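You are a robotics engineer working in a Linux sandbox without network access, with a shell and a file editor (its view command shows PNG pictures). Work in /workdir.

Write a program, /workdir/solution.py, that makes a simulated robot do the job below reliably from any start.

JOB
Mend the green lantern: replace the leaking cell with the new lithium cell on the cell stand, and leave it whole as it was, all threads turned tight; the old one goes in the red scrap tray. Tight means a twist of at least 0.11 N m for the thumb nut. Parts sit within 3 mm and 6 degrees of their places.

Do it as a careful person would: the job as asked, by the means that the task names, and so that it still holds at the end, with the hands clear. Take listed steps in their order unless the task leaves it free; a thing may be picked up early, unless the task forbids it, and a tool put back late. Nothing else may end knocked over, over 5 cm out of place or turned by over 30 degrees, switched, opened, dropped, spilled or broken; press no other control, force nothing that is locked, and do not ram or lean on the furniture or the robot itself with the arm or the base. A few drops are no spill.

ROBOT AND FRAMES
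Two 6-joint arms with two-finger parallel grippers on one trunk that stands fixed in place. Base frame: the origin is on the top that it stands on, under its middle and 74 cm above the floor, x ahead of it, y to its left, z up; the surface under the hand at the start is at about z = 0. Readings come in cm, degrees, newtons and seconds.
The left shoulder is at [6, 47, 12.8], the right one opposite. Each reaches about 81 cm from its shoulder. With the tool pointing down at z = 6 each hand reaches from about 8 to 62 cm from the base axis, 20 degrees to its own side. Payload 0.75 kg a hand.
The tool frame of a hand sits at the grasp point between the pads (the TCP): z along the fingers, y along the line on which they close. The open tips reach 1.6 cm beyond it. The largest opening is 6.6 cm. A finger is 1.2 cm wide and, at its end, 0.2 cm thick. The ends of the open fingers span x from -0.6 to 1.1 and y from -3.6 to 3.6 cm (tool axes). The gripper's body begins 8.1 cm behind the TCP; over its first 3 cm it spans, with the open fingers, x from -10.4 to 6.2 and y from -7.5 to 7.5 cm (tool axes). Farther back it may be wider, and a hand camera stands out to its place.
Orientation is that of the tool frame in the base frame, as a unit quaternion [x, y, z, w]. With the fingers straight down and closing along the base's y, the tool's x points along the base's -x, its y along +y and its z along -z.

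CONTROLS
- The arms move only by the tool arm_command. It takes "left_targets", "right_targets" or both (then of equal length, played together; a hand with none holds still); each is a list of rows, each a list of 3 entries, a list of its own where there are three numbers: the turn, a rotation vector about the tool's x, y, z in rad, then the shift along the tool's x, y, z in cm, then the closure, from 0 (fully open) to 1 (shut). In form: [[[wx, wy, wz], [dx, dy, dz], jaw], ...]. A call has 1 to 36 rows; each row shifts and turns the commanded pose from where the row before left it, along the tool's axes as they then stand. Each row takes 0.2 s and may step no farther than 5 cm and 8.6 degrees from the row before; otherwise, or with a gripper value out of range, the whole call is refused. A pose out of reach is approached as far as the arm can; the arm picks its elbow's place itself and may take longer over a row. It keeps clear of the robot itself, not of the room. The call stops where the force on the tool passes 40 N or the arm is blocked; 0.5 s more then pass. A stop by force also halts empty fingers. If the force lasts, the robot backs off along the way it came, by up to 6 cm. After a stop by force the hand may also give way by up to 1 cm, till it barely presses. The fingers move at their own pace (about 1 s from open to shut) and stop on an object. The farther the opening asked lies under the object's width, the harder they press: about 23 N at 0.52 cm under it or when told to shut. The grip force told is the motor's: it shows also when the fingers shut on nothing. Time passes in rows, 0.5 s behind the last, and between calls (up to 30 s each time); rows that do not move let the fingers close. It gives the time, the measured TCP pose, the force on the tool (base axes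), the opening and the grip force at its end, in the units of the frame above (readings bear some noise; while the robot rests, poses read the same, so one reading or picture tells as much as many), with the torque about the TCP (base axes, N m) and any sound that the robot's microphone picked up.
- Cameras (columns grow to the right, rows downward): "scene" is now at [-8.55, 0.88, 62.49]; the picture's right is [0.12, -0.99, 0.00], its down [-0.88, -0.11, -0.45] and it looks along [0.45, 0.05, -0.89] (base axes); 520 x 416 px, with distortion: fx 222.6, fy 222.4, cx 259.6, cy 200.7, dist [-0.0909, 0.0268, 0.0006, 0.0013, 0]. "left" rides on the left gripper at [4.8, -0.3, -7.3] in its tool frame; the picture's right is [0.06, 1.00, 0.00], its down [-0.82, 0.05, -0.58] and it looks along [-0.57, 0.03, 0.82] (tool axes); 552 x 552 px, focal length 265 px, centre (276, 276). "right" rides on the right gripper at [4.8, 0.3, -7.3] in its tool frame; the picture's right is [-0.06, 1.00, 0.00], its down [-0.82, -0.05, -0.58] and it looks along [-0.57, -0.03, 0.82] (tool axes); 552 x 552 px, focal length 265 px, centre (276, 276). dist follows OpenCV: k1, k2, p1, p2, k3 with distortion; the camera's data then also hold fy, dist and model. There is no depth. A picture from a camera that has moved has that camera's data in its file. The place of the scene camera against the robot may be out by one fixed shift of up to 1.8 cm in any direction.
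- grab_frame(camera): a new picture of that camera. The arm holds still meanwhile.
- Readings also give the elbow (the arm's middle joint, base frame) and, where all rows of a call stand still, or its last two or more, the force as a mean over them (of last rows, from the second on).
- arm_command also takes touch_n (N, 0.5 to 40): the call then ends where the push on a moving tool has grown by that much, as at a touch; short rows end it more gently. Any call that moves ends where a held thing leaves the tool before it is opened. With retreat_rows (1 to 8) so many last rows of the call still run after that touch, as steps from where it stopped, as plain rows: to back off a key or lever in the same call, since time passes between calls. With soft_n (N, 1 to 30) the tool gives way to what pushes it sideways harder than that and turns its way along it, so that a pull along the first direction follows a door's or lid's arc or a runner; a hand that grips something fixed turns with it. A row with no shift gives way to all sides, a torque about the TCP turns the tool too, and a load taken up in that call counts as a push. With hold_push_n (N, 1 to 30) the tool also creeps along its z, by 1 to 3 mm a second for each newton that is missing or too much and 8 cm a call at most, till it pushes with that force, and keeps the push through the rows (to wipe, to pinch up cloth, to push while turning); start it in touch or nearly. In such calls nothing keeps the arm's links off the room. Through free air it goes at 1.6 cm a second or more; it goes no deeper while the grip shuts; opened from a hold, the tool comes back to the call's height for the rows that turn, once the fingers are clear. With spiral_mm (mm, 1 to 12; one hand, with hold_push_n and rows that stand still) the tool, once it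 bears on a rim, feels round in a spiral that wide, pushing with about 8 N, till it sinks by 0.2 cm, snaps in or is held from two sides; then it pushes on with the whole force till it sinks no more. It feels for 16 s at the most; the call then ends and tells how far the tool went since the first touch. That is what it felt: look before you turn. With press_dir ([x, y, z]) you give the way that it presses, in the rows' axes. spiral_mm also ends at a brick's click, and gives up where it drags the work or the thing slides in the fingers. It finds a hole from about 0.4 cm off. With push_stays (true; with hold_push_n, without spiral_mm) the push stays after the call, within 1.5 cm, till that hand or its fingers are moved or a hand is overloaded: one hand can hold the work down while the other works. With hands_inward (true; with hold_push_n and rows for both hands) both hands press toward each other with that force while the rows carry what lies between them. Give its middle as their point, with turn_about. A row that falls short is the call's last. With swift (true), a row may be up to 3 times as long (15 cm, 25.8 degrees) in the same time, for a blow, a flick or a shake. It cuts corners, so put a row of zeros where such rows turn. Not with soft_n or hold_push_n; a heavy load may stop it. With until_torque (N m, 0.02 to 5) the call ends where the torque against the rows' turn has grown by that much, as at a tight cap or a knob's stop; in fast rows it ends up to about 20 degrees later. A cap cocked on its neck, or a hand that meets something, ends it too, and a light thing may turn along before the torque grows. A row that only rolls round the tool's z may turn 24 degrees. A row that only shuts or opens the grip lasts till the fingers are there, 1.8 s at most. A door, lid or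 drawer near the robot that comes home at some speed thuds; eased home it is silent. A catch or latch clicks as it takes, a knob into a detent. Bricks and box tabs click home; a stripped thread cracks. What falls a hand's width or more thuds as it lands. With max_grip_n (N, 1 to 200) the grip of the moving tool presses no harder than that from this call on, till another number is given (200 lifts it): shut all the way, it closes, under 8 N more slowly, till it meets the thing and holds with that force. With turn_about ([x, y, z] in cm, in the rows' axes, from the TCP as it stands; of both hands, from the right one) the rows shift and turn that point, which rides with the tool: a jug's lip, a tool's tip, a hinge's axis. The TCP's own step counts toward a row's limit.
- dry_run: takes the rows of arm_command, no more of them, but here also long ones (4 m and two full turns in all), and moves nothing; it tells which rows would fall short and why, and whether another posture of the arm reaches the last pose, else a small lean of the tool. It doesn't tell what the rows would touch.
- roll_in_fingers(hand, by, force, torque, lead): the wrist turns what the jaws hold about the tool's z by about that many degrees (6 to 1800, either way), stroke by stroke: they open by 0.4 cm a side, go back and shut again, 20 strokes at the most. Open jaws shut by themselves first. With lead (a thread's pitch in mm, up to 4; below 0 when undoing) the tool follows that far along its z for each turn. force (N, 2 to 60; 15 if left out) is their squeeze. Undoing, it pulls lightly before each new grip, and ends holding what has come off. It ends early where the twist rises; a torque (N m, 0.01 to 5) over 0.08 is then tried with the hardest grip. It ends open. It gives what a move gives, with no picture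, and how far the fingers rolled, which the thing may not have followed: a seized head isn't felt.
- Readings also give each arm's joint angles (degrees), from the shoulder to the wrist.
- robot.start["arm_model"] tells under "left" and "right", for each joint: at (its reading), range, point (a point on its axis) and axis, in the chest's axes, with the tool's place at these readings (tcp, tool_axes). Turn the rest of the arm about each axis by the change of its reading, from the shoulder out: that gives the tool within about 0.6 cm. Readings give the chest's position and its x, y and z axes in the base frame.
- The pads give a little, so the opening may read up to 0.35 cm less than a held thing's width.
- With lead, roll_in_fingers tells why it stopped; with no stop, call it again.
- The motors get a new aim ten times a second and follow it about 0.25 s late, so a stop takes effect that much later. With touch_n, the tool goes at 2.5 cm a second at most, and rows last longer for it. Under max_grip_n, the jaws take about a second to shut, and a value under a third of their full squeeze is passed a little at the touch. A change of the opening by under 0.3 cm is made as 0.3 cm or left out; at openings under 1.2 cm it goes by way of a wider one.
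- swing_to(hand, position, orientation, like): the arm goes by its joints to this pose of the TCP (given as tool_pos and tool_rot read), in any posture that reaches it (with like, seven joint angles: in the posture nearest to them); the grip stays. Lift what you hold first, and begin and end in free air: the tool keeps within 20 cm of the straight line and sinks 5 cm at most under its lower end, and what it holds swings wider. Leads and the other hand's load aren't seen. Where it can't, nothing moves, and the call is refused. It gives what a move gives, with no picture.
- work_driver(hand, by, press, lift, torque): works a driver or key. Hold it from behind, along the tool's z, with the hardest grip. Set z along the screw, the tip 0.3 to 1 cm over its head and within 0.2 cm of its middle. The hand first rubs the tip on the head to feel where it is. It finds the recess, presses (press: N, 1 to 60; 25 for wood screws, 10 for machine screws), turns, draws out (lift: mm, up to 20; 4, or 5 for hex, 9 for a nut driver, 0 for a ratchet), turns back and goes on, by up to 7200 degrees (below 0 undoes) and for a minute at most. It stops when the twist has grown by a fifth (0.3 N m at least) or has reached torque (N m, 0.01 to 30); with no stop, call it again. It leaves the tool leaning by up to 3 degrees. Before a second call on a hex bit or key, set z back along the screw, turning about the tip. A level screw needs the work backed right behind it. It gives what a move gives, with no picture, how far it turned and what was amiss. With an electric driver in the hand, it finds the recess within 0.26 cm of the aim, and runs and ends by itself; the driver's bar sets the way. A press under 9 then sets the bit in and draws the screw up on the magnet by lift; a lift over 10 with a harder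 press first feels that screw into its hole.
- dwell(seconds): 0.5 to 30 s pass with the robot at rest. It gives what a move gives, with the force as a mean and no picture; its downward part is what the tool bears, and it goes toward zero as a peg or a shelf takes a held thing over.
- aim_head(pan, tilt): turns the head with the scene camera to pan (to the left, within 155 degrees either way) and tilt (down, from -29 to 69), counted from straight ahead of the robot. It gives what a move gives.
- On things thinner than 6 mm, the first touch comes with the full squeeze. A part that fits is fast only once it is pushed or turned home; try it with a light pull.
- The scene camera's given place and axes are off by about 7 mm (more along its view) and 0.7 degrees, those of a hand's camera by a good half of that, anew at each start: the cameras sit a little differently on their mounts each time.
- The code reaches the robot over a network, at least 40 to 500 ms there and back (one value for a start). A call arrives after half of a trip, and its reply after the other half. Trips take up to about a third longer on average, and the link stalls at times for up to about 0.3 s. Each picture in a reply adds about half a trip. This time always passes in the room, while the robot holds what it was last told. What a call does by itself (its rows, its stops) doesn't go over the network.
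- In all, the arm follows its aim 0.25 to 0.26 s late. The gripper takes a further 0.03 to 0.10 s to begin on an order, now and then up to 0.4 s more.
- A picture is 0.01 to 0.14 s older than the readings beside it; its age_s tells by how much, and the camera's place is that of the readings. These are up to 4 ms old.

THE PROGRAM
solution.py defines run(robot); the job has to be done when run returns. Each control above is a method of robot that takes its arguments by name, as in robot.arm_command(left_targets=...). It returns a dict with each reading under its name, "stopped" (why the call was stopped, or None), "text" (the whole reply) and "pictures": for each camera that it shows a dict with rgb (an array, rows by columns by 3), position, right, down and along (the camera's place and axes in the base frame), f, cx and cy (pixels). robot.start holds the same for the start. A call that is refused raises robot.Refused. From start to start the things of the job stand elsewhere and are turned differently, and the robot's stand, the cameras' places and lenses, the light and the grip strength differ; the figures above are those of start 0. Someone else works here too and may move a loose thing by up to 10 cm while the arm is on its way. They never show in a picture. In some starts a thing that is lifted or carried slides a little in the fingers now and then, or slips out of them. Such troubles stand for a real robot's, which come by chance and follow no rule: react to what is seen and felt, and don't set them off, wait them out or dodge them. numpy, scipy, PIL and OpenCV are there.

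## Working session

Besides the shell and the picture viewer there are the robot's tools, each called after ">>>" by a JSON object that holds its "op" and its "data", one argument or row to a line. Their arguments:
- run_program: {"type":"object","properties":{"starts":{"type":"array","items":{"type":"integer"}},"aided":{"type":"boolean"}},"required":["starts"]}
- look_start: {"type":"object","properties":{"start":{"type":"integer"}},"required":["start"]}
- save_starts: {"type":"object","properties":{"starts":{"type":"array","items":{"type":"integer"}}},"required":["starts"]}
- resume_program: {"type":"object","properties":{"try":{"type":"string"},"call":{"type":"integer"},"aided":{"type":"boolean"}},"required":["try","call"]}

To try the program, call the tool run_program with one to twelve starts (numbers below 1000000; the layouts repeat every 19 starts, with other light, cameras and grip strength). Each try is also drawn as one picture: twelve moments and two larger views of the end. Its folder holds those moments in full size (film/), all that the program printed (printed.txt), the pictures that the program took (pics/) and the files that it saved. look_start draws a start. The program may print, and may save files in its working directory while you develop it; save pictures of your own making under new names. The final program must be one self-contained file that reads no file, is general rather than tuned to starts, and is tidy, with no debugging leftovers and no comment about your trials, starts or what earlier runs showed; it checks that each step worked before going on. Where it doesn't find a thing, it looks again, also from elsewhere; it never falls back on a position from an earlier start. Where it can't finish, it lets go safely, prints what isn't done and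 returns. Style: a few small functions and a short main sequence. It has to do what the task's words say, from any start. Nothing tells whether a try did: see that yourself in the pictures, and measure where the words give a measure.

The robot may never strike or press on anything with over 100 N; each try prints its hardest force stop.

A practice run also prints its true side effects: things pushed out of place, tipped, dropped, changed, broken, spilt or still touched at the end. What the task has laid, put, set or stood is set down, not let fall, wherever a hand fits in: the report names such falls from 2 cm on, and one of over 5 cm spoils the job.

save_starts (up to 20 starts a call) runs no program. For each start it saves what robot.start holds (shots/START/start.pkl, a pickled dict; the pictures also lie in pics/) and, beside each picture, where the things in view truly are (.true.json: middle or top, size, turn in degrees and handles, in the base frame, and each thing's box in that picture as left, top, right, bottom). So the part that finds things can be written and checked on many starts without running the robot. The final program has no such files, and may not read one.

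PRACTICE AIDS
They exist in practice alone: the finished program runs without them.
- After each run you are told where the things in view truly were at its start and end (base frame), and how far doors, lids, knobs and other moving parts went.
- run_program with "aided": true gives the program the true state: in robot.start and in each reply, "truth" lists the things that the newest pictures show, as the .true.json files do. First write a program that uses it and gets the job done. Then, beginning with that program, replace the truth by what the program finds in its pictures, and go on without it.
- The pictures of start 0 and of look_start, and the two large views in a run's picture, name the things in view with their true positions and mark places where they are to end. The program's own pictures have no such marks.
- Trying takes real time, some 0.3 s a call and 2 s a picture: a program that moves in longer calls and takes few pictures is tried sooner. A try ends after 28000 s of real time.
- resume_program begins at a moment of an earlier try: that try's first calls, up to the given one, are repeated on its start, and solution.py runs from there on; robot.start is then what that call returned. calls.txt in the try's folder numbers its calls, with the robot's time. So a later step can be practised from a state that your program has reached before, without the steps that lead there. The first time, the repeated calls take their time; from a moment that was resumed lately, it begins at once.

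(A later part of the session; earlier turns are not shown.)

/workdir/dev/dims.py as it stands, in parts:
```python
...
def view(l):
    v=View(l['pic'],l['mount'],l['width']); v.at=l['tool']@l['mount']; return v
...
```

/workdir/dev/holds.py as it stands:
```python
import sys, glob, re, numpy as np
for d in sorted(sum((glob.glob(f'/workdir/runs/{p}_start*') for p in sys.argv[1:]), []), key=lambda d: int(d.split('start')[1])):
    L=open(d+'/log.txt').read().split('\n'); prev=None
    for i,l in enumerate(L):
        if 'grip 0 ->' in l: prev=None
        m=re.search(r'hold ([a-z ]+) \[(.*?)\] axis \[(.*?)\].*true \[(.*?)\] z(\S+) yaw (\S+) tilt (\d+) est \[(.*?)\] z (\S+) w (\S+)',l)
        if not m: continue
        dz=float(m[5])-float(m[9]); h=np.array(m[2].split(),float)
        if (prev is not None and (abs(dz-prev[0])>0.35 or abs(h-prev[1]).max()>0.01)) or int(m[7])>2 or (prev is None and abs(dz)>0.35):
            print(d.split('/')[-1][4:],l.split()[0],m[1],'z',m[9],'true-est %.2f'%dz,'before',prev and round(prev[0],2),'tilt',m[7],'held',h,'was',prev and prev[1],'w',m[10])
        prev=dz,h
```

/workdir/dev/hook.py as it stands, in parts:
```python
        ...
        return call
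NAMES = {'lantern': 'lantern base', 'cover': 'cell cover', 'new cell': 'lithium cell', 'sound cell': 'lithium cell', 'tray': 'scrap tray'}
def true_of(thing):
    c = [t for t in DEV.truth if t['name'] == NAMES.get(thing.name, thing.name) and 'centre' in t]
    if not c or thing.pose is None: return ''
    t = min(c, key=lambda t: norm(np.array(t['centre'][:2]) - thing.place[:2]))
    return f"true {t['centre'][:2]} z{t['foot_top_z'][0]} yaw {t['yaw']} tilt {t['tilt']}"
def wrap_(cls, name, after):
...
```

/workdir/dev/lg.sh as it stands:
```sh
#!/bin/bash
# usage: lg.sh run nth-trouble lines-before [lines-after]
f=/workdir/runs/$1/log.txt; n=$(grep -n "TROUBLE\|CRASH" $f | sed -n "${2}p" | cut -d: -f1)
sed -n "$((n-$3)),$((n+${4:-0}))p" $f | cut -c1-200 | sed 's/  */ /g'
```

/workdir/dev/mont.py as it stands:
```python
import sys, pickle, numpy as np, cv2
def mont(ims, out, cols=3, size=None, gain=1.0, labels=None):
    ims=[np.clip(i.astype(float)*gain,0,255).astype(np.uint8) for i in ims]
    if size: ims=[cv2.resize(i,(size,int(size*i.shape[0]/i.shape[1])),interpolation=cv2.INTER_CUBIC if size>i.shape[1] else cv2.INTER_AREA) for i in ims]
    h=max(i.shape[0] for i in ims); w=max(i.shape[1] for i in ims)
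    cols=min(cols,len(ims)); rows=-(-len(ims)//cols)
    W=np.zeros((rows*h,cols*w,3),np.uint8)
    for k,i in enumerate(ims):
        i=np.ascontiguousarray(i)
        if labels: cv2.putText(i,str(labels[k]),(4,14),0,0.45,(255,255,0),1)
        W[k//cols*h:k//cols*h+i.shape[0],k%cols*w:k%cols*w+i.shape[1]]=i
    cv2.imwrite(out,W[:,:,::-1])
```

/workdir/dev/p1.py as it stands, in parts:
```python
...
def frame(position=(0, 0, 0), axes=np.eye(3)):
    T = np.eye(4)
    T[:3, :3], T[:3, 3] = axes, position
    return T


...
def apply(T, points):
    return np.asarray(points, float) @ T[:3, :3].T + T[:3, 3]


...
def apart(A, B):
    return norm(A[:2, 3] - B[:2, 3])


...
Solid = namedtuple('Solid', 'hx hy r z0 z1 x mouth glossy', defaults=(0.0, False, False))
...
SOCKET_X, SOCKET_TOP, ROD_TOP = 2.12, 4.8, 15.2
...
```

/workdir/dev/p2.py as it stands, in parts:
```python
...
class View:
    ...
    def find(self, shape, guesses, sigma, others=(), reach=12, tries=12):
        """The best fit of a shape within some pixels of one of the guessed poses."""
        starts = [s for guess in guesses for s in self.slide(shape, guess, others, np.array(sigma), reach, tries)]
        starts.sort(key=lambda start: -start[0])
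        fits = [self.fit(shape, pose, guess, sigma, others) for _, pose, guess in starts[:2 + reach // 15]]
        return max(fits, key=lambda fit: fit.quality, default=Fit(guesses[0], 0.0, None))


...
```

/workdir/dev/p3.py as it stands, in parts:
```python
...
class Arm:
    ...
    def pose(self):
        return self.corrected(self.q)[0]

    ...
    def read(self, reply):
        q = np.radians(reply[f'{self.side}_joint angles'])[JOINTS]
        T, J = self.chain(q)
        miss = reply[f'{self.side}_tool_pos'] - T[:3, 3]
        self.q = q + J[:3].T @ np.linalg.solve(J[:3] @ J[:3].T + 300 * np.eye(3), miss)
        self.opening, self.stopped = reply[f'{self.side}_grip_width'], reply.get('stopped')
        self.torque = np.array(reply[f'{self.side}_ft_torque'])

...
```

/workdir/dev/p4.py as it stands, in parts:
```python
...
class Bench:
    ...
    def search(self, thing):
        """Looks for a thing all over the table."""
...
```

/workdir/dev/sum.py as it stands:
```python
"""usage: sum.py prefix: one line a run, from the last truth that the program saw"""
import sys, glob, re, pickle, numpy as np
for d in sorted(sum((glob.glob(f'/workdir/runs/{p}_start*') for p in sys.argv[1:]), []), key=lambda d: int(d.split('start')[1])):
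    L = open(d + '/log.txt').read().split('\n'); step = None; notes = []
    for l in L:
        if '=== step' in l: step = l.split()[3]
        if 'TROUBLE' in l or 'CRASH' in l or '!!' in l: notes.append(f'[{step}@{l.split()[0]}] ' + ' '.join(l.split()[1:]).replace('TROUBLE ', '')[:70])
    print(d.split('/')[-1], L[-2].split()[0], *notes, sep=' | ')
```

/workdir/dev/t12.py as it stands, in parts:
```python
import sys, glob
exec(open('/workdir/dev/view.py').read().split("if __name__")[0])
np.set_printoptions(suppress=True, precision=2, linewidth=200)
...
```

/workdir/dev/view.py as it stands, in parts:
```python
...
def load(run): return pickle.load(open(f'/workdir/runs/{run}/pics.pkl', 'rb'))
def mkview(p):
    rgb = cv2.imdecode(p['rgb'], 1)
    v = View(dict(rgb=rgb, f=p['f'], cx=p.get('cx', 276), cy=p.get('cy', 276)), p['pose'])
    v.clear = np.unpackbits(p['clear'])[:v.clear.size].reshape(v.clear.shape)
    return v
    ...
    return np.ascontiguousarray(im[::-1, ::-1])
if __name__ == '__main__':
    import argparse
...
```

```bash
cd /workdir && python3 dev/sum.py 026; python3 dev/holds.py 026; dev/lg.sh 026_start28 1 42 22
```

```text
026_start19 | 697 | [5@272] the fingers have missed the leaking cell
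026_start20 | 592
026_start21 | 643
026_start22 | 560
026_start23 | 642
026_start24 | 496
026_start25 | 586
026_start26 | 600
026_start27 | 582
026_start28 | 471 | [6@423] the new cell does not go home | [6@432] the new cell is not in the hand | [6@441] the new cell is not in the hand | [6@450] the new cell is not in the hand | [6@459] the new cell is not in the hand | [6@468] the new cell is not in the hand
026_start29 | 578
026_start30 | 652
start19 379 leaking cell z 2.3 true-est 0.40 before -0.03 tilt 1 held [0.29 0.   0.85] was [0.29 0.   0.85] w 1.67
start19 487 cover z 5.36 true-est -0.06 before -0.13 tilt 1 held [ 0.39 -0.    1.02] was [0.33 0.   0.97] w 5.51
start19 504 cover z 5.43 true-est -0.13 before -0.02 tilt 1 held [ 0.39 -0.01  1.  ] was [ 0.39 -0.    1.02] w 5.51
start22 393 cover z 5.71 true-est 0.09 before -0.18 tilt 0 held [0.41 0.   1.09] was [0.36 0.   0.9 ] w 5.49
start23 281 leaking cell z 2.07 true-est -0.37 before None tilt 1 held [ 0.22 -0.03  0.39] was None w 1.66
start23 289 leaking cell z 2.5 true-est 0.10 before -0.37 tilt 1 held [ 0.22 -0.03  0.39] was [ 0.22 -0.03  0.39] w 1.66
start26 336 leaking cell z 2.73 true-est 0.87 before 0.08 tilt 1 held [0.31 0.   0.85] was [0.31 0.   0.85] w 1.65
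start28 417 new cell z 5.87 true-est 0.03 before 0.08 tilt 8 held [ 0.18 -0.    1.03] was [ 0.18 -0.    1.03] w 1.65
start30 349 leaking cell z 2.56 true-est 0.04 before 0.01 tilt 3 held [0.17 0.   0.94] was [0.17 0.   0.94] w 1.64
 384 fit #71 n2 q 0.8 [25.33 10.01 -0.01] d [ 0. -0.08 -0.01] yaw -0.0 lean 0.07
 384 measure new cell True [25.34 10. 0. ] -0.0 None proud -0.01 true [25.7, 10.4] z0.0 yaw -54.0 tilt 0
 385 l move [25.16 10.17 9.35] err [ 0.02 0.04 -0.03] [0.1 0.1 0. ] F [0.0, 0.0, -0.5] w 3.3
 386 l move [25.16 10.17 6.6 ] err [-0.05 0.09 0.12] [ 0.1 -0. 0.1] F [-1.6, 1.7, -0.4] w 3.3
 387 l move [25.16 10.17 6.6 ] err [ 0.08 -0.01 0.13] [0. 0.3 0.1] F [0.8, -0.7, -1.0] w 3.3
 388 l grip 0 -> 1.65 32.9 [25.24 10.16 6.73]
 389 l move [25.16 10.17 8.6 ] err [-0.02 0.05 -0.17] [-0.1 -0.2 0. ] F [0.5, -1.3, -0.2] w 1.65
 391 fit #72 n2 q 0.77 [25.23 10.08 7.42] d [-0.02 -0.03 0.02] yaw 0.05 lean 0.69
 391 hold new cell [ 0.18 -0. 1.03] axis [ 0.32 -0.01] true [25.6, 10.4] z1.7 yaw -54.0 tilt 1 est [25.23 10.12 4.13] z 1.7 w 1.65
 392 l move [25.13 10.22 23.23] err [-0.07 -0.02 -0.02] [ 0.2 -0.3 -0.1] F [-1.9, 2.0, -2.8] w 1.65
 393 l move [36.67 10.09 23.23] err [-0.06 -0.08 0.01] [-0.2 -0.1 0. ] F [2.2, -2.7, 1.7] w 1.65
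 395 fit #73 n2 q 0.81 [36.8 10.03 22.22] d [ 0. -0.01 0.02] yaw 49.78 lean 0.52
 395 hold new cell [ 0.18 -0. 1.03] axis [ 0.32 -0.01] true [37.2, 10.5] z16.6 yaw -4.0 tilt 1 est [36.79 10.03 18.92] z 16.5 w 1.65
 395 fit #73 n5 q 0.88 [35.65 9.94 -0.15] d [ 0. -0.02 -0.15] yaw 7.27 lean 0.12
 396 l move [37.57 10.2 23.23] err [ 0.04 0. -0.18] [ 0. -0.2 0.1] F [2.1, -1.6, 1.0] w 1.65
 397 l move [37.57 10.2 12.73] err [-0.04 0.18 -0. ] [ 0.1 -0.2 -0.1] F [1.2, -0.3, -0.4] w 1.65
 399 fit #74 n2 q 0.79 [37.71 10.41 11.72] d [ 0. -0. 0.02] yaw 49.87 lean 0.3
 399 hold new cell [ 0.18 -0. 1.03] axis [ 0.32 -0.01] true [38.1, 10.9] z6.1 yaw -4.0 tilt 0 est [37.7 10.42 8.43] z 6.01 w 1.65
 400 l move [37.57 10.2 12.13] err [0.03 0.06 0.08] [ 0.1 -0.1 -0. ] F [-1.1, 2.2, -2.0] w 1.65
 401 l move [37.57 10.2 12.13] err [ 0.04 -0.03 0.1 ] [-0.1 0. -0.1] F [-1.5, 0.9, -2.1] w 1.65
 402 l PUSH [37.57 10.2 11.28] err [ 0.1 -0.12 0.15] [-0.3 0.2 -0.1] F [1.9, -2.0, 7.9] w 1.65
 403 l PUSH [37.57 10.2 10.33] err [ 0.19 -0.14 1.01] [-0.9 0.8 0.1] F [0.5, -0.4, 11.4] w 1.66
 404 l PUSH [37.57 10.2 12.33] err [ 0.04 -0.09 -0. ] [-0.3 0.1 0.1] F [-0.7, 0.7, -1.9] w 1.66
 406 fit #75 n2 q 0.62 [37.76 10.13 11.32] d [-0.02 0. 0. ] yaw 49.73 lean 0.48
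 406 hold new cell [ 0.18 -0. 1.03] axis [ 0.32 -0.01] true [38.1, 10.6] z5.7 yaw -5.0 tilt 2 est [37.8 10.11 8.04] z 5.62 w 1.66
 407 l move [37.57 10.2 12.13] err [ 0.1 -0.05 -0.15] [-0. 0.2 0.1] F [-1.5, 2.5, -2.0] w 1.66
 408 l move [37.57 10.2 12.13] err [ 0.08 -0.09 0.04] [-0.1 0.1 0.1] F [-1.4, 1.4, -1.9] w 1.66
 409 l move [37.57 10.2 12.13] err [ 0.08 -0.15 0.08] [-0.2 0.2 0.1] F [-0.2, 1.0, -0.9] w 1.66
 410 l move [37.57 10.2 12.13] err [ 0.03 -0.13 0.05] [-0.2 0.1 0. ] F [-0.5, -0.3, -0.9] w 1.66
 411 l move [37.57 10.2 12.13] err [ 0.04 -0.13 0.06] [-0.2 0.1 0. ] F [2.7, -2.9, 0.7] w 1.66
 412 l move [37.57 10.2 12.13] err [-0.05 0.01 -0.1 ] [ 0.1 -0. 0.1] F [-1.0, 1.8, -1.0] w 1.66
 413 l PUSH [37.57 10.2 11.18] err [-0.04 0.03 0.23] [-0.2 0. -0.1] F [-1.4, 2.2, -1.0] w 1.66
 414 l PUSH [37.57 10.2 10.33] err [0.4 0.05 0.93] [-0.6 0.9 0.1] F [3.3, -1.2, 8.2] w 1.65
 415 l PUSH [37.57 10.2 12.33] err [-0.03 0.05 0.25] [-0.2 0.1 0. ] F [-2.3, 2.4, -2.1] w 1.65
 417 fit #76 n2 q 0.43 [37.69 10.26 11.56] d [-0.02 -0.02 -0. ] yaw 49.72 lean 0.24
 417 hold new cell [ 0.18 -0. 1.03] axis [ 0.32 -0.01] true [37.8, 10.7] z5.9 yaw -8.0 tilt 8 est [37.72 10.27 8.29] z 5.87 w 1.65
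 418 l move [37.73 10.2 12.13] err [ 0.06 -0.03 0.09] [-0.1 -0. 0.1] F [-1.3, 0.5, -1.2] w 1.65
 419 l move [37.73 10.2 12.13] err [ 0.02 -0.04 -0.13] [-0.2 0. 0. ] F [1.9, -1.9, -0.3] w 1.65
 420 l move [37.73 10.2 12.13] err [0.03 0. 0.03] [0. 0.1 0. ] F [0.1, 0.2, -1.4] w 1.65
 421 l PUSH [37.73 10.2 11.25] err [-0.02 -0.02 0.05] [ 0.1 -0. 0. ] F [0.9, -0.7, 0.5] w 1.65
 422 l PUSH [37.73 10.2 10.33] err [0.56 0.06 0.75] [-0.7 0.9 -0.4] F [2.7, 0.8, 3.4] w 1.64
 423 l PUSH [37.57 10.2 9.87] err [0.88 0.17 1.1 ] [-1.1 1.6 -0.5] F [8.7, -3.5, 10.6] w 1.65
 423 TROUBLE the new cell does not go home
 424 l move [38.44 10.37 23.23] err [-0.15 0.11 -0.07] [ 0.2 -0.2 0.1] F [0.0, -0.1, 0.0] w 1.65
 425 l move [32.01 46.99 25. ] err [-0.31 -0.26 -0.19] [ 0.8 -0.1 0. ] F [0.2, -0.2, -1.8] w 1.64
 426 r move [ 31.99 -47.01 25. ] err [-0.24 -0.02 0.11] [-0.1 -0.3 -0.2] F [0.7, -1.0, 0.0] w 3.34
 428 free place new cell [42. 22.5 0. ]
 429 l move [42.15 22.4 23.23] err [-0.1 0.22 0.14] [-0.1 0. -0.3] F [-4.1, 3.3, -3.1] w 1.64
 430 l move [42.15 22.4 8.73] err [ 0.13 -0.06 -0.11] [-0.2 -0.1 0.1] F [-1.1, 0.8, -0.2] w 1.64
 432 fit #77 n2 q 0.31 [42.27 22.35 7.7 ] d [ 0.13 -0.09 0.09] yaw -171.79 lean 0.2
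 432 TROUBLE the new cell is not in the hand
 433 l move [42.29 22.33 23.23] err [ 0.02 -0.04 -0.23] [0. 0.2 0.2] F [1.3, -0.6, 0.3] w 1.64
 434 l move [32.01 46.99 25. ] err [-0.06 0.02 0. ] [ 0.2 -0.5 -0. ] F [-0.3, -0.4, -0.9] w 1.64
 435 r move [ 31.99 -47.01 25. ] err [0.04 0.03 0.03] [-0.2 -0.2 0. ] F [0.2, 1.0, 0.8] w 3.34
 437 free place new cell [42. 22.5 0. ]
 438 l move [42.15 22.4 23.23] err [ 0.01 0. -0.01] [ 0. 0.2 -0.2] F [-1.3, 0.8, -0.7] w 1.64
 439 l move [42.15 22.4 8.73] err [ 0.02 0.1 -0.05] [-0.1 0.1 -0. ] F [-0.7, 0.0, -0.9] w 1.64
 441 fit #78 n2 q 0.17 [42.16 22.51 7.71] d [ 0.11 -0.07 0.06] yaw -171.7 lean 0.08
 441 TROUBLE the new cell is not in the hand
 442 l move [42.2 22.48 23.23] err [ 0.1 -0.02 0.02] [-0.1 0.2 0.1] F [-1.9, 0.8, -1.8] w 1.64
 443 l move [32.01 46.99 25. ] err [ 0.21 -0.05 -0.11] [ 0.2 -0.2 0.1] F [2.4, 0.6, 0.6] w 1.64
 444 r move [ 31.99 -47.01 25. ] err [-0.02 0.02 0.02] [-0.2 -0.1 0.1] F [0.1, -0.4, -1.0] w 3.34
 446 free place new cell [42. 22.5 0. ]
 447 l move [42.15 22.4 23.23] err [-0.09 0.18 0.38] [ 0. -0.1 0.1] F [-5.8, 3.3, -3.8] w 1.64
 448 l move [42.15 22.4 8.73] err [ 0.07 -0.17 -0.05] [-0.1 -0.2 -0.2] F [1.2, -0.7, 0.0] w 1.64
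```

```bash
cd /workdir && cat > dev/pecks.py <<'E'
import sys, glob, re, numpy as np
np.set_printoptions(suppress=True, precision=2)
S={}
for d in sorted(sum((glob.glob(f'/workdir/runs/{p}_start*') for p in sys.argv[1:]), []), key=lambda d: int(d.split('start')[1])):
    L=open(d+'/log.txt').read().split('\n'); step=None; mv=[]
    for l in L:
        if '=== step' in l: step=l.split()[3]
        m=re.search(r' (move|PUSH) \[(.*?)\] err \[(.*?)\] \[(.*?)\]',l)
        if m: mv.append((step,m[1],np.array(m[2].split(),float),np.array(m[3].split(),float),l.split()[0]))
    seen=set()
    for i,(st,k,T,e,c) in enumerate(mv):
        if st in('fit_new_cell','fit_cover','fit_nut') and k=='PUSH' and mv[i-1][1]=='move' and T[2]>9.5 and mv[i-1][2][2]-T[2]>0.3:
            j=i
            while j+1<len(mv) and mv[j+1][1]=='PUSH' and mv[j+1][2][2]<mv[j][2][2]-0.2 and mv[j][3][2]<0.6 and mv[i][2][2]-mv[j+1][2][2]<1.2: j+=1
            key=(st,round(T[2]/4))
            S.setdefault(st+(' step' if st=='fit_cover' and T[2]<12 else ''),[]).append((d.split('start')[1],c,np.hypot(*mv[i-1][3][:2]),np.hypot(*e[:2]),mv[j][3][2]))
for k,v in S.items():
    a=np.array([x[2:] for x in v]); print(k,len(v),'before %.2f after mean %.2f p90 %.2f'%(a[:,0].mean(),a[:,1].mean(),np.percentile(a[:,1],90)),'blocked',(a[:,2]>0.6).sum())
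    print('   ',[(x[0],round(x[3],2),x[4]) for x in v if x[4]>0.6][:24])
E
python3 dev/pecks.py 023 025 026 | sed 's/np.float64//g'
```

```text
(no output)
```

```bash
cd /workdir && dev/lg.sh 026_start19 1 14 12; grep -n "=== step 10" -A60 runs/026_start23/log.txt | grep -v "move\|PUSH" | cut -c1-170 | sed 's/  */ /g' | head -20; grep "calibrated\|=== step\|pinpoint" runs/026_start23/log.txt | cut -c1-200 | sed 's/  */ /g'
```

```text
 260 fit #45 n7 q 0.76 [28.61 6.57 -0.1 ] d [ 0.06 -0.06 -0.1 ] yaw 111.58 lean 0.1
 260 measure lantern True [28.6 6.56 0. ] 111.58 None proud -0.1 true [27.1, 5.9] z0.0 yaw -70.0 tilt 0
 260 fit #45 n2 q 0.77 [29.39 4.58 0.44] d [ 0.02 -0.01 -0.06] yaw 111.58 lean 0.0
 260 measure leaking cell True [29.39 4.58 0.5 ] 111.58 [-2.12 0.5 ] proud -0.06 true [27.9, 3.9] z0.5 yaw -70.0 tilt 0
 263 l move [29.25 4.79 10. ] err [ 0.02 -0.05 0.07] [-0. 0.1 -0.2] F [1.1, -2.5, 4.6] w 3.3
 264 l move [29.25 4.79 7.4 ] err [ 0.15 -0.02 0.67] [ 0.1 0.7 -0.1] F [0.1, -1.0, 6.1] w 3.3
 265 l move [29.25 4.79 7.4 ] err [0.22 0.06 0.63] [ 0.3 0.8 -0.1] F [-0.9, 2.1, 3.0] w 3.3
 266 l move [29.25 4.79 7.4 ] err [0.23 0.04 0.64] [ 0.3 0.7 -0. ] F [0.0, 4.2, 4.0] w 3.3
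 267 l move [29.25 4.79 7.4 ] err [ 0.26 -0.03 0.62] [ 0.2 0.9 -0.5] F [0.9, 0.8, 9.7] w 3.3
 268 l move [29.25 4.79 7.4 ] err [0.28 0.02 0.62] [ 0.3 0.8 -0.2] F [0.8, 5.2, 6.8] w 3.33
 269 l move [29.25 4.79 7.4 ] err [0.27 0.02 0.6 ] [ 0.2 0.7 -0.1] F [0.0, 3.2, 11.8] w 3.33
 270 l move [29.25 4.79 7.4 ] err [0.27 0. 0.59] [ 0.2 0.8 -0.2] F [1.3, 4.4, 12.1] w 3.33
 271 l move [29.25 4.79 7.4 ] err [ 0.27 -0. 0.58] [ 0.2 0.8 -0.2] F [3.2, 1.5, 16.9] w 3.33
 272 l grip 0 -> 0.0 23.1 [28.95 4.45 7.84]
 272 TROUBLE the fingers have missed the leaking cell
 273 l grip 1.5 -> 1.5 0.0 [28.45 4.29 7.86]
 274 l move [28.45 4.29 19.5 ] err [-0.38 -0.34 -2.22] [-0.5 -2.7 0.3] F [2.9, -4.2, 1.0] w 1.5
 275 r grip 8.1 -> 6.6 0.0 [ 32.04 -47.1 25.05]
 276 r move [ 32.04 -47.1 25.05] err [ 0. -0.01 -0. ] [0. 0. 0.] F [0.0, -0.5, -0.9] w 6.6
 276 === step 5 scrap_old_cell clock 600.5
 277 l move [28.07 3.95 19.5 ] err [-0.23 -0.2 -1.43] [-0.6 -1.8 0.2] F [-1.6, 1.1, -1.8] w 1.5
 279 l move [32.01 46.99 25. ] err [-0.43 -0.12 -0.58] [0.4 1.1 0.5] F [1.1, 0.0, 0.5] w 1.5
 280 r move [ 32.01 -47.01 25. ] err [0.04 0.05 0.03] [ 0. -0.1 -0.2] F [1.0, 0.8, 1.3] w 6.6
 282 free place leaking cell [18. -3.5 0. ]
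 283 l grip 6.6 -> 6.6 0.0 [31.59 46.87 24.44]
 284 l move [29.39 4.58 19.5 ] err [-0.49 -0.02 -0.26] [0.3 0.7 0.3] F [-2.6, 3.9, -2.6] w 6.6
 286 fit #46 n7 q 0.25 [28.99 7.61 -0.07] d [ 0.39 1.06 -0.07] yaw 110.62 lean 0.27
648: 608 === step 10 put_lantern_back clock 1176.3
649- 609 l grip 6.6 -> 6.59 0.1 [33.56 6.95 15.61]
652- 614 fit #95 n14 q 0.61 [33.65 6.75 0.01] d [-0.09 0.18 0.01] yaw 87.85 lean 0.12
653- 614 measure lantern True [33.64 6.73 0. ] 87.85 None proud 0.01 true [33.9, 5.6] z0.0 yaw -152.0 tilt 0
655- 616 l grip 7.3 -> 6.59 0.2 [33.61 6.4 18.33]
656- 618 fit #96 n14 q 0.6 [33.65 6.76 0. ] d [0.01 0.03 0. ] yaw 87.41 lean 0.18
657- 618 measure lantern True [33.62 6.73 0. ] 87.41 None proud 0.0 true [33.9, 5.6] z0.0 yaw -152.0 tilt 0
661- 622 l grip 0 -> 5.66 30.6 [33.76 6.5 14.17]
663- 625 fit #97 n14 q 0.57 [33.58 6.74 14.79] d [0.01 0.01 0.03] yaw 87.13 lean 1.05
664- 625 hold lantern [0.27 0. 0.87] axis [-0.36 0.04] true [33.8, 5.7] z1.4 yaw -152.0 tilt 1 est [33.45 6.88 3.56] z 1.46 w 5.66
666- 628 fit #98 n14 q 0.55 [31.23 9.9 14.09] d [0. 0. 0.02] yaw 44.33 lean 0.8
667- 628 hold lantern [0.27 0. 0.87] axis [-0.36 0.04] true [31.4, 8.8] z0.7 yaw 165.0 tilt 1 est [31.13 10.01 2.86] z 0.77 w 5.66
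671- 632 l grip 7.3 -> 6.59 0.0 [31.01 9.94 14.22]
674- 636 fit #99 n14 q 0.48 [31.08 10.16 0.01] d [ 0. 0.03 -0.04] yaw 47.15 lean 0.12
675- 636 spot [31. 10. 0.] 0.75
676- 636 fit #99 n14 wide q 0.9 [30.98 10.15 0.02] d [-0.09 0.02 -0.03] yaw -13.26 lean 0.31
677- 636 fit #99 n14 wide q 0.9 [30.98 10.15 0.02] d [-0.02 0.15 0.02] yaw -13.26 lean 0.31
678- 636 measure lantern True [31.05 10.15 0. ] -13.26 None proud 0.02 true [31.4, 9.0] z0.0 yaw 165.0 tilt 0
679- 637 l grip 8.09 -> 6.59 0.2 [31.05 10.2 19.94]
681- 639 r grip 4.76 -> 4.77 0.0 [ 31.82 -47.25 25. ]
 0 === step 0 find_things clock 0
 36 calibrated left [ 0. -0.09 0.62 -4.02 2.75 -2.07 -0.15 0.2 -0.03 -0.03 0.19 0.25] [31.23 10.02 0. ] 45.11 true [31.5, 9.0] z0.0 yaw -136.0 tilt 0
 36 === step 1 draw_lantern_near clock 77.5
 39 === step 2 take_off_nut clock 84.2
 150 === step 3 take_off_cover clock 297.6
 183 === step 4 tell_cells_apart clock 371.0
 191 === step 5 scrap_old_cell clock 388.9
 262 calibrated right [-0. 0.68 -2.25 -2.32 -0.83 -3.99 0.74 -1.71 -0.11 0.85 -0.01 -0.03] [ 34.33 -25.09 0. ] 89.58 true [32.5, -25.0] z0.0 yaw -90.0 tilt 0
 296 === step 6 fit_new_cell clock 604.1
 311 pinpoint [32.1 8.31 0. ] 66.47 true [32.3, 7.2] z0.0 yaw -115.0 tilt 0
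 352 === step 7 fit_cover clock 730.9
 364 pinpoint [32.06 8.25 0. ] 66.58 true [32.3, 7.2] z0.0 yaw -115.0 tilt 0
 419 === step 8 fit_nut clock 866.0
 432 pinpoint [32.1 8.24 0. ] 66.57 true [32.3, 7.2] z0.0 yaw -115.0 tilt 0
 478 === step 9 tighten_nut clock 976.5
 608 === step 10 put_lantern_back clock 1176.3
```

```bash
cd /workdir && dev/lg.sh 026_start19 1 24 24 | grep -v "move" | cut -c1-150; grep -n "=== step 9" -A200 runs/026_start23/log.txt | grep "measure lantern\|roll 3\|roll [12][0-9][0-9]\|roll [0-9][0-9]\." | cut -c1-170 | sed 's/  */ /g' | head -20; python3 - <<'E'
import re
l=[x for x in open('/workdir/runs/026_start23/log.txt') if 'PUSH' in x][0]; print(repr(l))
E
```

```text
 250 free place leaking cell [18. -3.5 0. ]
 251 l grip 6.6 -> 6.6 0.1 [31.95 46.92 24.67]
 254 fit #44 n7 q 0.82 [28.6 6.61 -0.12] d [-0.02 0.03 -0.12] yaw 111.36 lean 0.21
 254 measure lantern True [28.56 6.63 0. ] 111.36 None proud -0.12 true [27.1, 5.9] z0.0 yaw -70.0 tilt 0
 254 fit #44 n2 q 0.92 [29.34 4.67 0.5 ] d [ 0.01 0.02 -0. ] yaw 111.36 lean 0.01
 254 measure leaking cell True [29.34 4.67 0.5 ] 111.36 [-2.12 0.5 ] proud -0.0 true [27.9, 3.9] z0.5 yaw -70.0 tilt 0
 258 l grip 3.3 -> 3.26 0.0 [29.24 5. 10.09]
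 260 fit #45 n7 q 0.76 [28.61 6.57 -0.1 ] d [ 0.06 -0.06 -0.1 ] yaw 111.58 lean 0.1
 260 measure lantern True [28.6 6.56 0. ] 111.58 None proud -0.1 true [27.1, 5.9] z0.0 yaw -70.0 tilt 0
 260 fit #45 n2 q 0.77 [29.39 4.58 0.44] d [ 0.02 -0.01 -0.06] yaw 111.58 lean 0.0
 260 measure leaking cell True [29.39 4.58 0.5 ] 111.58 [-2.12 0.5 ] proud -0.06 true [27.9, 3.9] z0.5 yaw -70.0 tilt 0
 272 l grip 0 -> 0.0 23.1 [28.95 4.45 7.84]
 272 TROUBLE the fingers have missed the leaking cell
 273 l grip 1.5 -> 1.5 0.0 [28.45 4.29 7.86]
 275 r grip 8.1 -> 6.6 0.0 [ 32.04 -47.1 25.05]
 276 === step 5 scrap_old_cell clock 600.5
 282 free place leaking cell [18. -3.5 0. ]
 283 l grip 6.6 -> 6.6 0.0 [31.59 46.87 24.44]
 286 fit #46 n7 q 0.25 [28.99 7.61 -0.07] d [ 0.39 1.06 -0.07] yaw 110.62 lean 0.27
 286 spot [30.79 6.79 0. ] 0.89
 286 fit #46 n7 wide q 0.7 [30.26 7.78 -0.05] d [ 1.66 1.23 -0.05] yaw 84.54 lean 0.82
 286 fit #46 n7 wide q 0.79 [30.26 7.74 -0.07] d [-0.53 0.96 -0.07] yaw 84.45 lean 0.16
 286 measure lantern True [30.27 7.71 0. ] 84.45 None proud -0.07 true [28.8, 7.0] z0.0 yaw -97.0 tilt 0
 286 fit #46 n2 q 0.91 [30.08 5.69 0.49] d [ 0.01 0.09 -0.01] yaw 84.45 lean 0.02
 286 measure leaking cell True [30.08 5.69 0.5 ] 84.45 [-2.12 0.5 ] proud -0.01 true [28.6, 5.0] z0.5 yaw -84.0 tilt 0
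 289 l grip 3.3 -> 3.3 0.0 [29.92 5.85 9.74]
 291 fit #47 n7 q 0.68 [30.32 7.7 -0.09] d [ 0.05 -0.01 -0.09] yaw 84.58 lean 0.12
 291 measure lantern True [30.3 7.68 0. ] 84.58 None proud -0.09 true [28.8, 7.0] z0.0 yaw -97.0 tilt 0
 291 fit #47 n2 q 0.79 [30.16 5.62 0.44] d [ 0.06 0.05 -0.06] yaw 84.58 lean 0.01
503- 481 measure lantern True [32.03 8.28 0. ] 66.53 None proud 0.01 true [32.3, 7.2] z0.0 yaw -115.0 tilt 0
512- 489 l roll 330.0 {'hold_push_n': 7, 'until_torque': 0.18} q7 -163.0 [32.27 8.18 16.73] F [1.7, -2.1, 3.7] T [-0.1 0.11 -0.04] 2.66
517- 494 measure lantern True [32.24 8.12 0. ] 65.53 None proud 0.01 true [32.4, 7.2] z0.0 yaw -117.0 tilt 0
524- 499 l roll 330.0 {'hold_push_n': 7, 'until_torque': 0.18} q7 -163.2 [32.48 8.05 16.58] F [1.9, -1.6, 14.0] T [ 0.14 0.17 -0.01] 2.85
529- 504 measure lantern True [32.43 7.98 0. ] 61.87 None proud -0.0 true [32.7, 7.0] z0.0 yaw -120.0 tilt 0
536- 509 l roll 330.0 {'hold_push_n': 7, 'until_torque': 0.18} q7 -163.8 [32.65 7.93 16.31] F [3.4, -2.3, 9.9] T [0.16 0.06 0.02] 2.74
541- 514 measure lantern True [32.56 7.91 0. ] 60.15 None proud -0.04 true [32.7, 7.0] z0.0 yaw -122.0 tilt 0
548- 519 l roll 330.0 {'hold_push_n': 7, 'until_torque': 0.18} q7 -163.6 [32.96 7.56 16.41] F [4.8, -3.4, 13.4] T [0.13 0.05 0.03] 2.66
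553- 524 measure lantern True [32.75 7.82 0. ] 56.4 None proud -0.04 true [33.1, 6.6] z0.0 yaw -132.0 tilt 2
561- 530 l roll 330.0 {'hold_push_n': 7, 'until_torque': 0.18} q7 -163.0 [32.82 7.52 16.43] F [0.3, 0.5, 2.5] T [-0.29 0.09 -0.01] 2.89
566- 535 measure lantern True [33.08 7.21 0. ] 61.86 None proud 0.06 true [33.2, 6.3] z0.0 yaw -135.0 tilt 0
573- 540 l roll 330.0 {'hold_push_n': 7, 'until_torque': 0.18} q7 -163.5 [33.29 7.1 16.34] F [2.6, -0.7, 5.4] T [-0.14 0.13 0. ] 2.66
578- 545 measure lantern True [33.28 6.98 0. ] 61.33 None proud 0.02 true [33.5, 6.0] z0.0 yaw -141.0 tilt 0
586- 551 l roll 151.8 {'hold_push_n': 7, 'until_torque': 0.18} q7 15.4 [33.34 6.95 16.42] F [3.2, -2.2, 4.7] T [0.05 0.13 0.02] 2.7
591- 556 measure lantern True [33.41 7.03 0. ] 71.98 None proud 0.04 true [33.6, 6.0] z0.0 yaw -143.0 tilt 0
645- 608 measure lantern True [33.74 6.58 0. ] 78.34 None proud 0.01 true [33.9, 5.6] z0.0 yaw -152.0 tilt 0
653- 614 measure lantern True [33.64 6.73 0. ] 87.85 None proud 0.01 true [33.9, 5.6] z0.0 yaw -152.0 tilt 0
657- 618 measure lantern True [33.62 6.73 0. ] 87.41 None proud 0.0 true [33.9, 5.6] z0.0 yaw -152.0 tilt 0
678- 636 measure lantern True [31.05 10.15 0. ] -13.26 None proud 0.02 true [31.4, 9.0] z0.0 yaw 165.0 tilt 0
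' 145   l PUSH [23.11 21.83  1.98] err [ 0.1  -0.08  0.38] [ 0.1 -0.   0.2] F [-0.1, 1.2, 9.9] w 2.89\n'
```

```bash
cd /workdir && dev/lg.sh 026_start19 1 26 0 | grep "move" | cut -c1-150 | head -9; sed -n 254,266p runs/026_start19/calls.txt; python3 dev/view.py 026_start19 /tmp/a.png 44 45 46 --size 480 --which 0; sed -i "s/(move|PUSH) \\\\\[(.\*?)\\\\\] err/(move|PUSH) \\\\[(.*?)\\\\] err/" dev/pecks.py; python3 dev/pecks.py 026
```

```text
 247 l move [32.01 46.99 25. ] err [-0.05 -0.06 -0.38] [ 0.8 0. -0.1] F [-0.1, -0.3, -1.5] w 6.6
 248 r move [ 32.01 -47.01 25. ] err [ 0.03 -0.05 -0.09] [-0.1 -0. -0.2] F [0.3, -0.6, 1.0] w 6.6
 252 l move [29.38 4.61 19.5 ] err [0.08 0.04 0.1 ] [-0.2 0.2 -0. ] F [-0.1, 1.0, -0.4] w 6.6
 256 l move [29.25 4.9 19.5 ] err [-0.03 0.07 -0.1 ] [ 0. -0.2 -0.2] F [-1.5, 2.3, -3.3] w 6.6
 257 l move [29.25 4.9 10. ] err [-0.02 0.1 0.07] [ 0. -0.2 0.1] F [-1.5, 2.6, -1.5] w 6.6
 263 l move [29.25 4.79 10. ] err [ 0.02 -0.05 0.07] [-0. 0.1 -0.2] F [1.1, -2.5, 4.6] w 3.3
 264 l move [29.25 4.79 7.4 ] err [ 0.15 -0.02 0.67] [ 0.1 0.7 -0.1] F [0.1, -1.0, 6.1] w 3.3
 265 l move [29.25 4.79 7.4 ] err [0.22 0.06 0.63] [ 0.3 0.8 -0.1] F [-0.9, 2.1, 3.0] w 3.3
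 266 l move [29.25 4.79 7.4 ] err [0.23 0.04 0.64] [ 0.3 0.7 -0. ] F [0.0, 4.2, 4.0] w 3.3
254 537.8 s grab_frame
255 546.2 s arm_command
256 547.6 s arm_command
257 550.6 s arm_command
258 551.9 s arm_command
259 553.1 s dwell
260 553.3 s grab_frame
261 561.8 s arm_command
262 569.7 s arm_command
263 574.4 s arm_command
264 577.2 s arm_command
265 579.1 s arm_command
266 581.1 s arm_command
```

```bash
cd /workdir && sed -i 's/step=l.split()\[3\]/step=l.split()[4]/' dev/pecks.py && python3 dev/pecks.py 023 025 026 | sed 's/np.float64//g'
```

```text
fit_new_cell 31 before 0.04 after mean 0.06 p90 0.09 blocked 3
    [('28', (0.16), (1.01)), ('28', (0.05), (0.93)), ('28', (0.03), (0.75))]
fit_cover 27 before 0.04 after mean 0.07 p90 0.11 blocked 0
    []
fit_nut 36 before 0.04 after mean 0.07 p90 0.11 blocked 10
    [('0', (0.04), (0.75)), ('0', (0.04), (0.7)), ('0', (0.06), (0.75)), ('9', (0.01), (0.86)), ('23', (0.22), (0.79)), ('27', (0.08), (0.93)), ('27', (0.02), (0.94)), ('27', (0.04), (0.94)), ('27', (0.04), (0.94)), ('27', (0.07), (0.94))]
```

```bash
cd /workdir && for r in 026_start27 023_start0; do sed -n '/=== step 8/,/=== step 9/p' runs/$r/log.txt | grep "hold\|PUSH\|pinpoint\|measure" | cut -c1-190 | sed 's/  */ /g' | head -22; done
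```

```text
 402 measure lantern True [27.28 -4.6 0. ] 53.95 None proud 0.01 true [27.7, -5.5] z0.0 yaw -127.0 tilt 0
 412 pinpoint [27.28 -4.57 0. ] 53.63 true [27.7, -5.5] z0.0 yaw -127.0 tilt 0
 416 measure thumb nut True [ 20.14 -18.34 0. ] 4.9 None proud -0.14 true [20.2, -19.0] z0.0 yaw -102.0 tilt 0
 420 measure thumb nut True [ 20.2 -18.37 0. ] 4.9 None proud -0.02 true [20.2, -19.0] z0.0 yaw -102.0 tilt 0
 426 hold thumb nut [0.25 0. 0.94] axis [-0.13 -0.01] true [20.3, -19.0] z1.8 yaw -94.0 tilt 1 est [ 20.13 -18.51 2.66] z 1.86 w 2.69
 431 hold thumb nut [0.25 0. 0.94] axis [-0.13 -0.01] true [28.4, -3.9] z16.3 yaw -94.0 tilt 1 est [27.91 -3.17 17.21] z 16.41 w 2.69
 435 hold thumb nut [0.25 0. 0.94] axis [-0.13 -0.01] true [27.8, -5.2] z16.1 yaw -94.0 tilt 1 est [27.32 -4.51 17.02] z 16.22 w 2.69
 437 r PUSH [27.39 -4.35 16.59] err [ 0.04 -0.07 0.93] [ 0.1 -1. 0.2] F [1.9, 3.1, 10.5] w 2.69
 438 r PUSH [27.39 -4.35 18.29] err [-0.04 -0.14 0.25] [-0. -0.1 0.2] F [-1.1, -2.8, -2.2] w 2.69
 440 hold thumb nut [0.25 0. 0.94] axis [-0.13 -0.01] true [27.7, -5.4] z16.2 yaw -94.0 tilt 1 est [27.24 -4.72 17.08] z 16.28 w 2.69
 444 r PUSH [27.39 -4.35 17.4 ] err [ 0.02 -0. 0.12] [-0.1 -0.1 0.1] F [1.9, 3.5, 3.0] w 2.69
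 445 r PUSH [27.39 -4.35 16.59] err [-0. -0.02 0.94] [-0. -1.1 -0. ] F [0.3, 1.5, 6.6] w 2.69
 446 r PUSH [27.39 -4.35 18.29] err [ 0.05 0.03 -0.09] [-0. 0.1 -0. ] F [-0.5, 1.1, 0.3] w 2.69
 448 hold thumb nut [0.25 0. 0.94] axis [-0.13 -0.01] true [27.8, -5.3] z15.9 yaw -94.0 tilt 1 est [27.33 -4.55 16.72] z 15.92 w 2.69
 452 r PUSH [27.55 -4.35 16.59] err [-0.02 0.04 0.94] [-0.1 -1. -0.1] F [1.2, 2.0, 11.0] w 2.69
 453 r PUSH [27.55 -4.35 18.29] err [-0.07 -0. -0.02] [0. 0. 0.] F [0.7, 0.4, -0.3] w 2.69
 455 hold thumb nut [0.25 0. 0.94] axis [-0.13 -0.01] true [27.9, -5.3] z15.9 yaw -94.0 tilt 1 est [27.39 -4.58 16.79] z 15.99 w 2.69
 458 r PUSH [27.23 -4.35 16.59] err [-0.03 0.02 0.94] [ 0. -0.9 0. ] F [-0.1, 0.2, 7.9] w 2.69
 459 r PUSH [27.23 -4.35 18.29] err [-0.1 -0.02 0.09] [-0.1 -0. -0.2] F [-0.5, 0.0, 0.1] w 2.69
 461 hold thumb nut [0.25 0. 0.94] axis [-0.13 -0.01] true [27.5, -5.3] z16.0 yaw -94.0 tilt 1 est [27.02 -4.59 16.89] z 16.09 w 2.69
 465 r PUSH [27.47 -4.21 16.59] err [-0.03 -0.06 0.94] [-0.1 -0.9 -0. ] F [-0.3, 0.3, 7.4] w 2.69
 466 r PUSH [27.47 -4.21 18.29] err [-0.04 0.02 -0.07] [-0.1 0. -0.1] F [-1.3, -1.2, -1.3] w 2.69
 465 measure lantern True [28.49 6.15 0. ] 119.78 None proud 0.04 true [27.0, 5.6] z0.0 yaw -61.0 tilt 0
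 475 pinpoint [28.49 6.1 0. ] 119.59 true [27.0, 5.6] z0.0 yaw -61.0 tilt 0
 480 measure thumb nut True [21.06 20.25 0. ] 119.89 None proud 0.01 true [19.7, 19.8] z0.0 yaw 3.0 tilt 0
 484 measure thumb nut True [21.1 20.26 0. ] 119.89 None proud 0.16 true [19.7, 19.8] z0.0 yaw 3.0 tilt 0
 490 hold thumb nut [ 0.32 -0. 1.02] axis [-0.18 -0.05] true [19.7, 19.9] z1.8 yaw 7.0 tilt 0 est [20.97 20.42 2.56] z 1.76 w 2.69
 495 hold thumb nut [ 0.32 -0. 1.02] axis [-0.18 -0.05] true [27.8, 4.1] z16.8 yaw 7.0 tilt 0 est [29.21 4.74 17.44] z 16.64 w 2.69
 499 hold thumb nut [ 0.32 -0. 1.02] axis [-0.18 -0.05] true [27.1, 5.4] z16.5 yaw 6.0 tilt 0 est [28.52 6.1 17.13] z 16.33 w 2.69
 501 l PUSH [28.64 5.82 16.67] err [-0.04 0.02 0.75] [ 0. -0.8 -0.2] F [1.4, -1.5, 10.5] w 2.69
 502 l PUSH [28.64 5.82 18.37] err [0. 0.07 0.05] [0.1 0.1 0.2] F [-1.9, 3.5, -3.0] w 2.69
 504 hold thumb nut [ 0.32 -0. 1.02] axis [-0.18 -0.05] true [27.0, 5.5] z16.2 yaw 6.0 tilt 0 est [28.5 6.14 16.88] z 16.08 w 2.69
 508 l PUSH [28.64 5.82 16.67] err [-0.03 0.02 0.7 ] [ 0. -0.4 -0.1] F [-0.3, 0.2, 5.4] w 2.69
 509 l PUSH [28.64 5.82 18.37] err [-0.05 0.12 0.1 ] [-0.1 0.2 0.2] F [-1.9, 3.7, -2.5] w 2.69
 511 hold thumb nut [ 0.32 -0. 1.02] axis [-0.18 -0.05] true [27.0, 5.6] z16.3 yaw 6.0 tilt 0 est [28.45 6.22 16.93] z 16.13 w 2.69
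 513 l PUSH [28.8 5.82 16.67] err [-0.04 0.04 0.75] [ 0. -0.6 0. ] F [0.8, 0.2, 10.1] w 2.69
 514 l PUSH [28.8 5.82 18.37] err [-0.04 0.04 -0.05] [-0. 0. -0.] F [1.0, -0.9, 0.6] w 2.69
 516 hold thumb nut [ 0.32 -0. 1.02] axis [-0.18 -0.05] true [27.2, 5.5] z16.1 yaw 6.0 tilt 0 est [28.61 6.13 16.75] z 15.95 w 2.69
 519 l PUSH [28.48 5.82 16.67] err [0.11 0.15 0.15] [-0.1 0.1 -0.1] F [1.5, -1.5, 5.0] w 2.69
 520 l PUSH [28.6 5.96 16.82] err [ 0.01 0.01 -0.01] [-0. 0. -0.] F [1.9, -3.8, 2.4] w 2.69
 525 measure lantern True [28.5 6.09 0. ] 119.56 None proud 0.05 true [27.0, 5.6] z0.0 yaw -61.0 tilt 0
 525 measure thumb nut True [28.48 6.18 14.6 ] 119.56 [ 0. 14.6] proud 0.04 true [27.0, 5.6] z14.6 yaw 6.0 tilt 0
```

```bash
cd /workdir && cat > dev/t13.py <<'E'
import sys, glob
exec(open('/workdir/dev/view.py').read().split("if __name__")[0])
np.set_printoptions(suppress=True, precision=2, linewidth=200)
N={'new cell':'lithium cell','cover':'cell cover'}; res={}
SIG={'a':[0.1,0.1,0.1,0.004,0.004,0.01],'b':[0.05,0.05,0.05,0.004,0.004,0.01],'c':[0.1,0.1,0.03,0.004,0.004,0.01],'d':[0.1,0.1,0.1,0.02,0.02,0.01]}
for run in sys.argv[1:]:
    P=load(run); done=set()
    for n,p in enumerate(P):
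        if p['load'] not in ('new cell','thumb nut','cover') or not p['fits'] or p['load'] in done: continue
        f0=p['fits'][0]; sh=[Solid(*s) for s in f0['shape']]; grip=-sh[0].z0; G=frame([0,0,grip]); guess=f0['guesses'][0]@inv(G)
        ot=[([Solid(*s) for s in a],b) for a,b in f0['others']]
        base=[b for a,b in ot if len(a)==3 and a[2].z1==ROD_TOP]
        if not base or grip<1 or n<len(P)*0.45: continue
        base=base[0]; z=guess[2,3]
        if apart(base,guess)>(2.5 if p['load']=='new cell' else 0.4) or not {'new cell':5<z<7,'cover':12<z<14.5,'thumb nut':15.5<z<17}[p['load']]: continue
        c=[t for t in p['truth'] if t['name']==N.get(p['load'],p['load']) and 'foot_top_z' in t]; L=[t for t in p['truth'] if t['name']=='lantern base']
        if not c or not L: continue
        t=max(c,key=lambda t:t['centre'][2]); true=np.array(t['centre'][:2])-L[0]['centre'][:2]; done.add(p['load']); mid=[0,0,(sh[0].z1+grip)/2 if p['load']!='new cell' else 3.3]
        R=p['tool'][:2,:2].T; v=mkview(p); row=[R@(apply(guess,mid)[:2]-base[:2,3]-true)]
        for k,s in SIG.items():
            f=v.find(sh,[guess@G],s,ot,6,3); row.append(R@(apply(f.pose@inv(G),mid)[:2]-base[:2,3]-true))
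        res.setdefault(p['load'],[]).append(np.ravel(row))
for k,r in res.items():
    r=np.array(r); print(k,len(r),'\n mean',r.mean(0),'\n std ',r.std(0),'\n max ',abs(r).max(0))
E
python3 dev/t13.py $(cd runs; ls -d 025_* 023_* 026_*)
```

```text
new cell 28 
 mean [0.06 0.01 0.07 0.02 0.07 0.01 0.07 0.02 0.08 0.01] 
 std  [0.06 0.05 0.06 0.05 0.06 0.05 0.06 0.05 0.06 0.05] 
 max  [0.2  0.12 0.19 0.12 0.2  0.12 0.19 0.12 0.2  0.12]
cover 27 
 mean [0.01 0.   0.05 0.01 0.05 0.01 0.05 0.01 0.05 0.01] 
 std  [0.07 0.05 0.05 0.06 0.05 0.06 0.05 0.07 0.05 0.06] 
 max  [0.15 0.09 0.13 0.19 0.13 0.18 0.13 0.2  0.13 0.2 ]
thumb nut 26 
 mean [ 0.05 -0.01  0.04 -0.01  0.04 -0.01  0.04 -0.01  0.04 -0.01] 
 std  [0.08 0.05 0.06 0.05 0.05 0.05 0.05 0.05 0.06 0.05] 
 max  [0.24 0.12 0.13 0.12 0.12 0.13 0.13 0.12 0.14 0.11]
```

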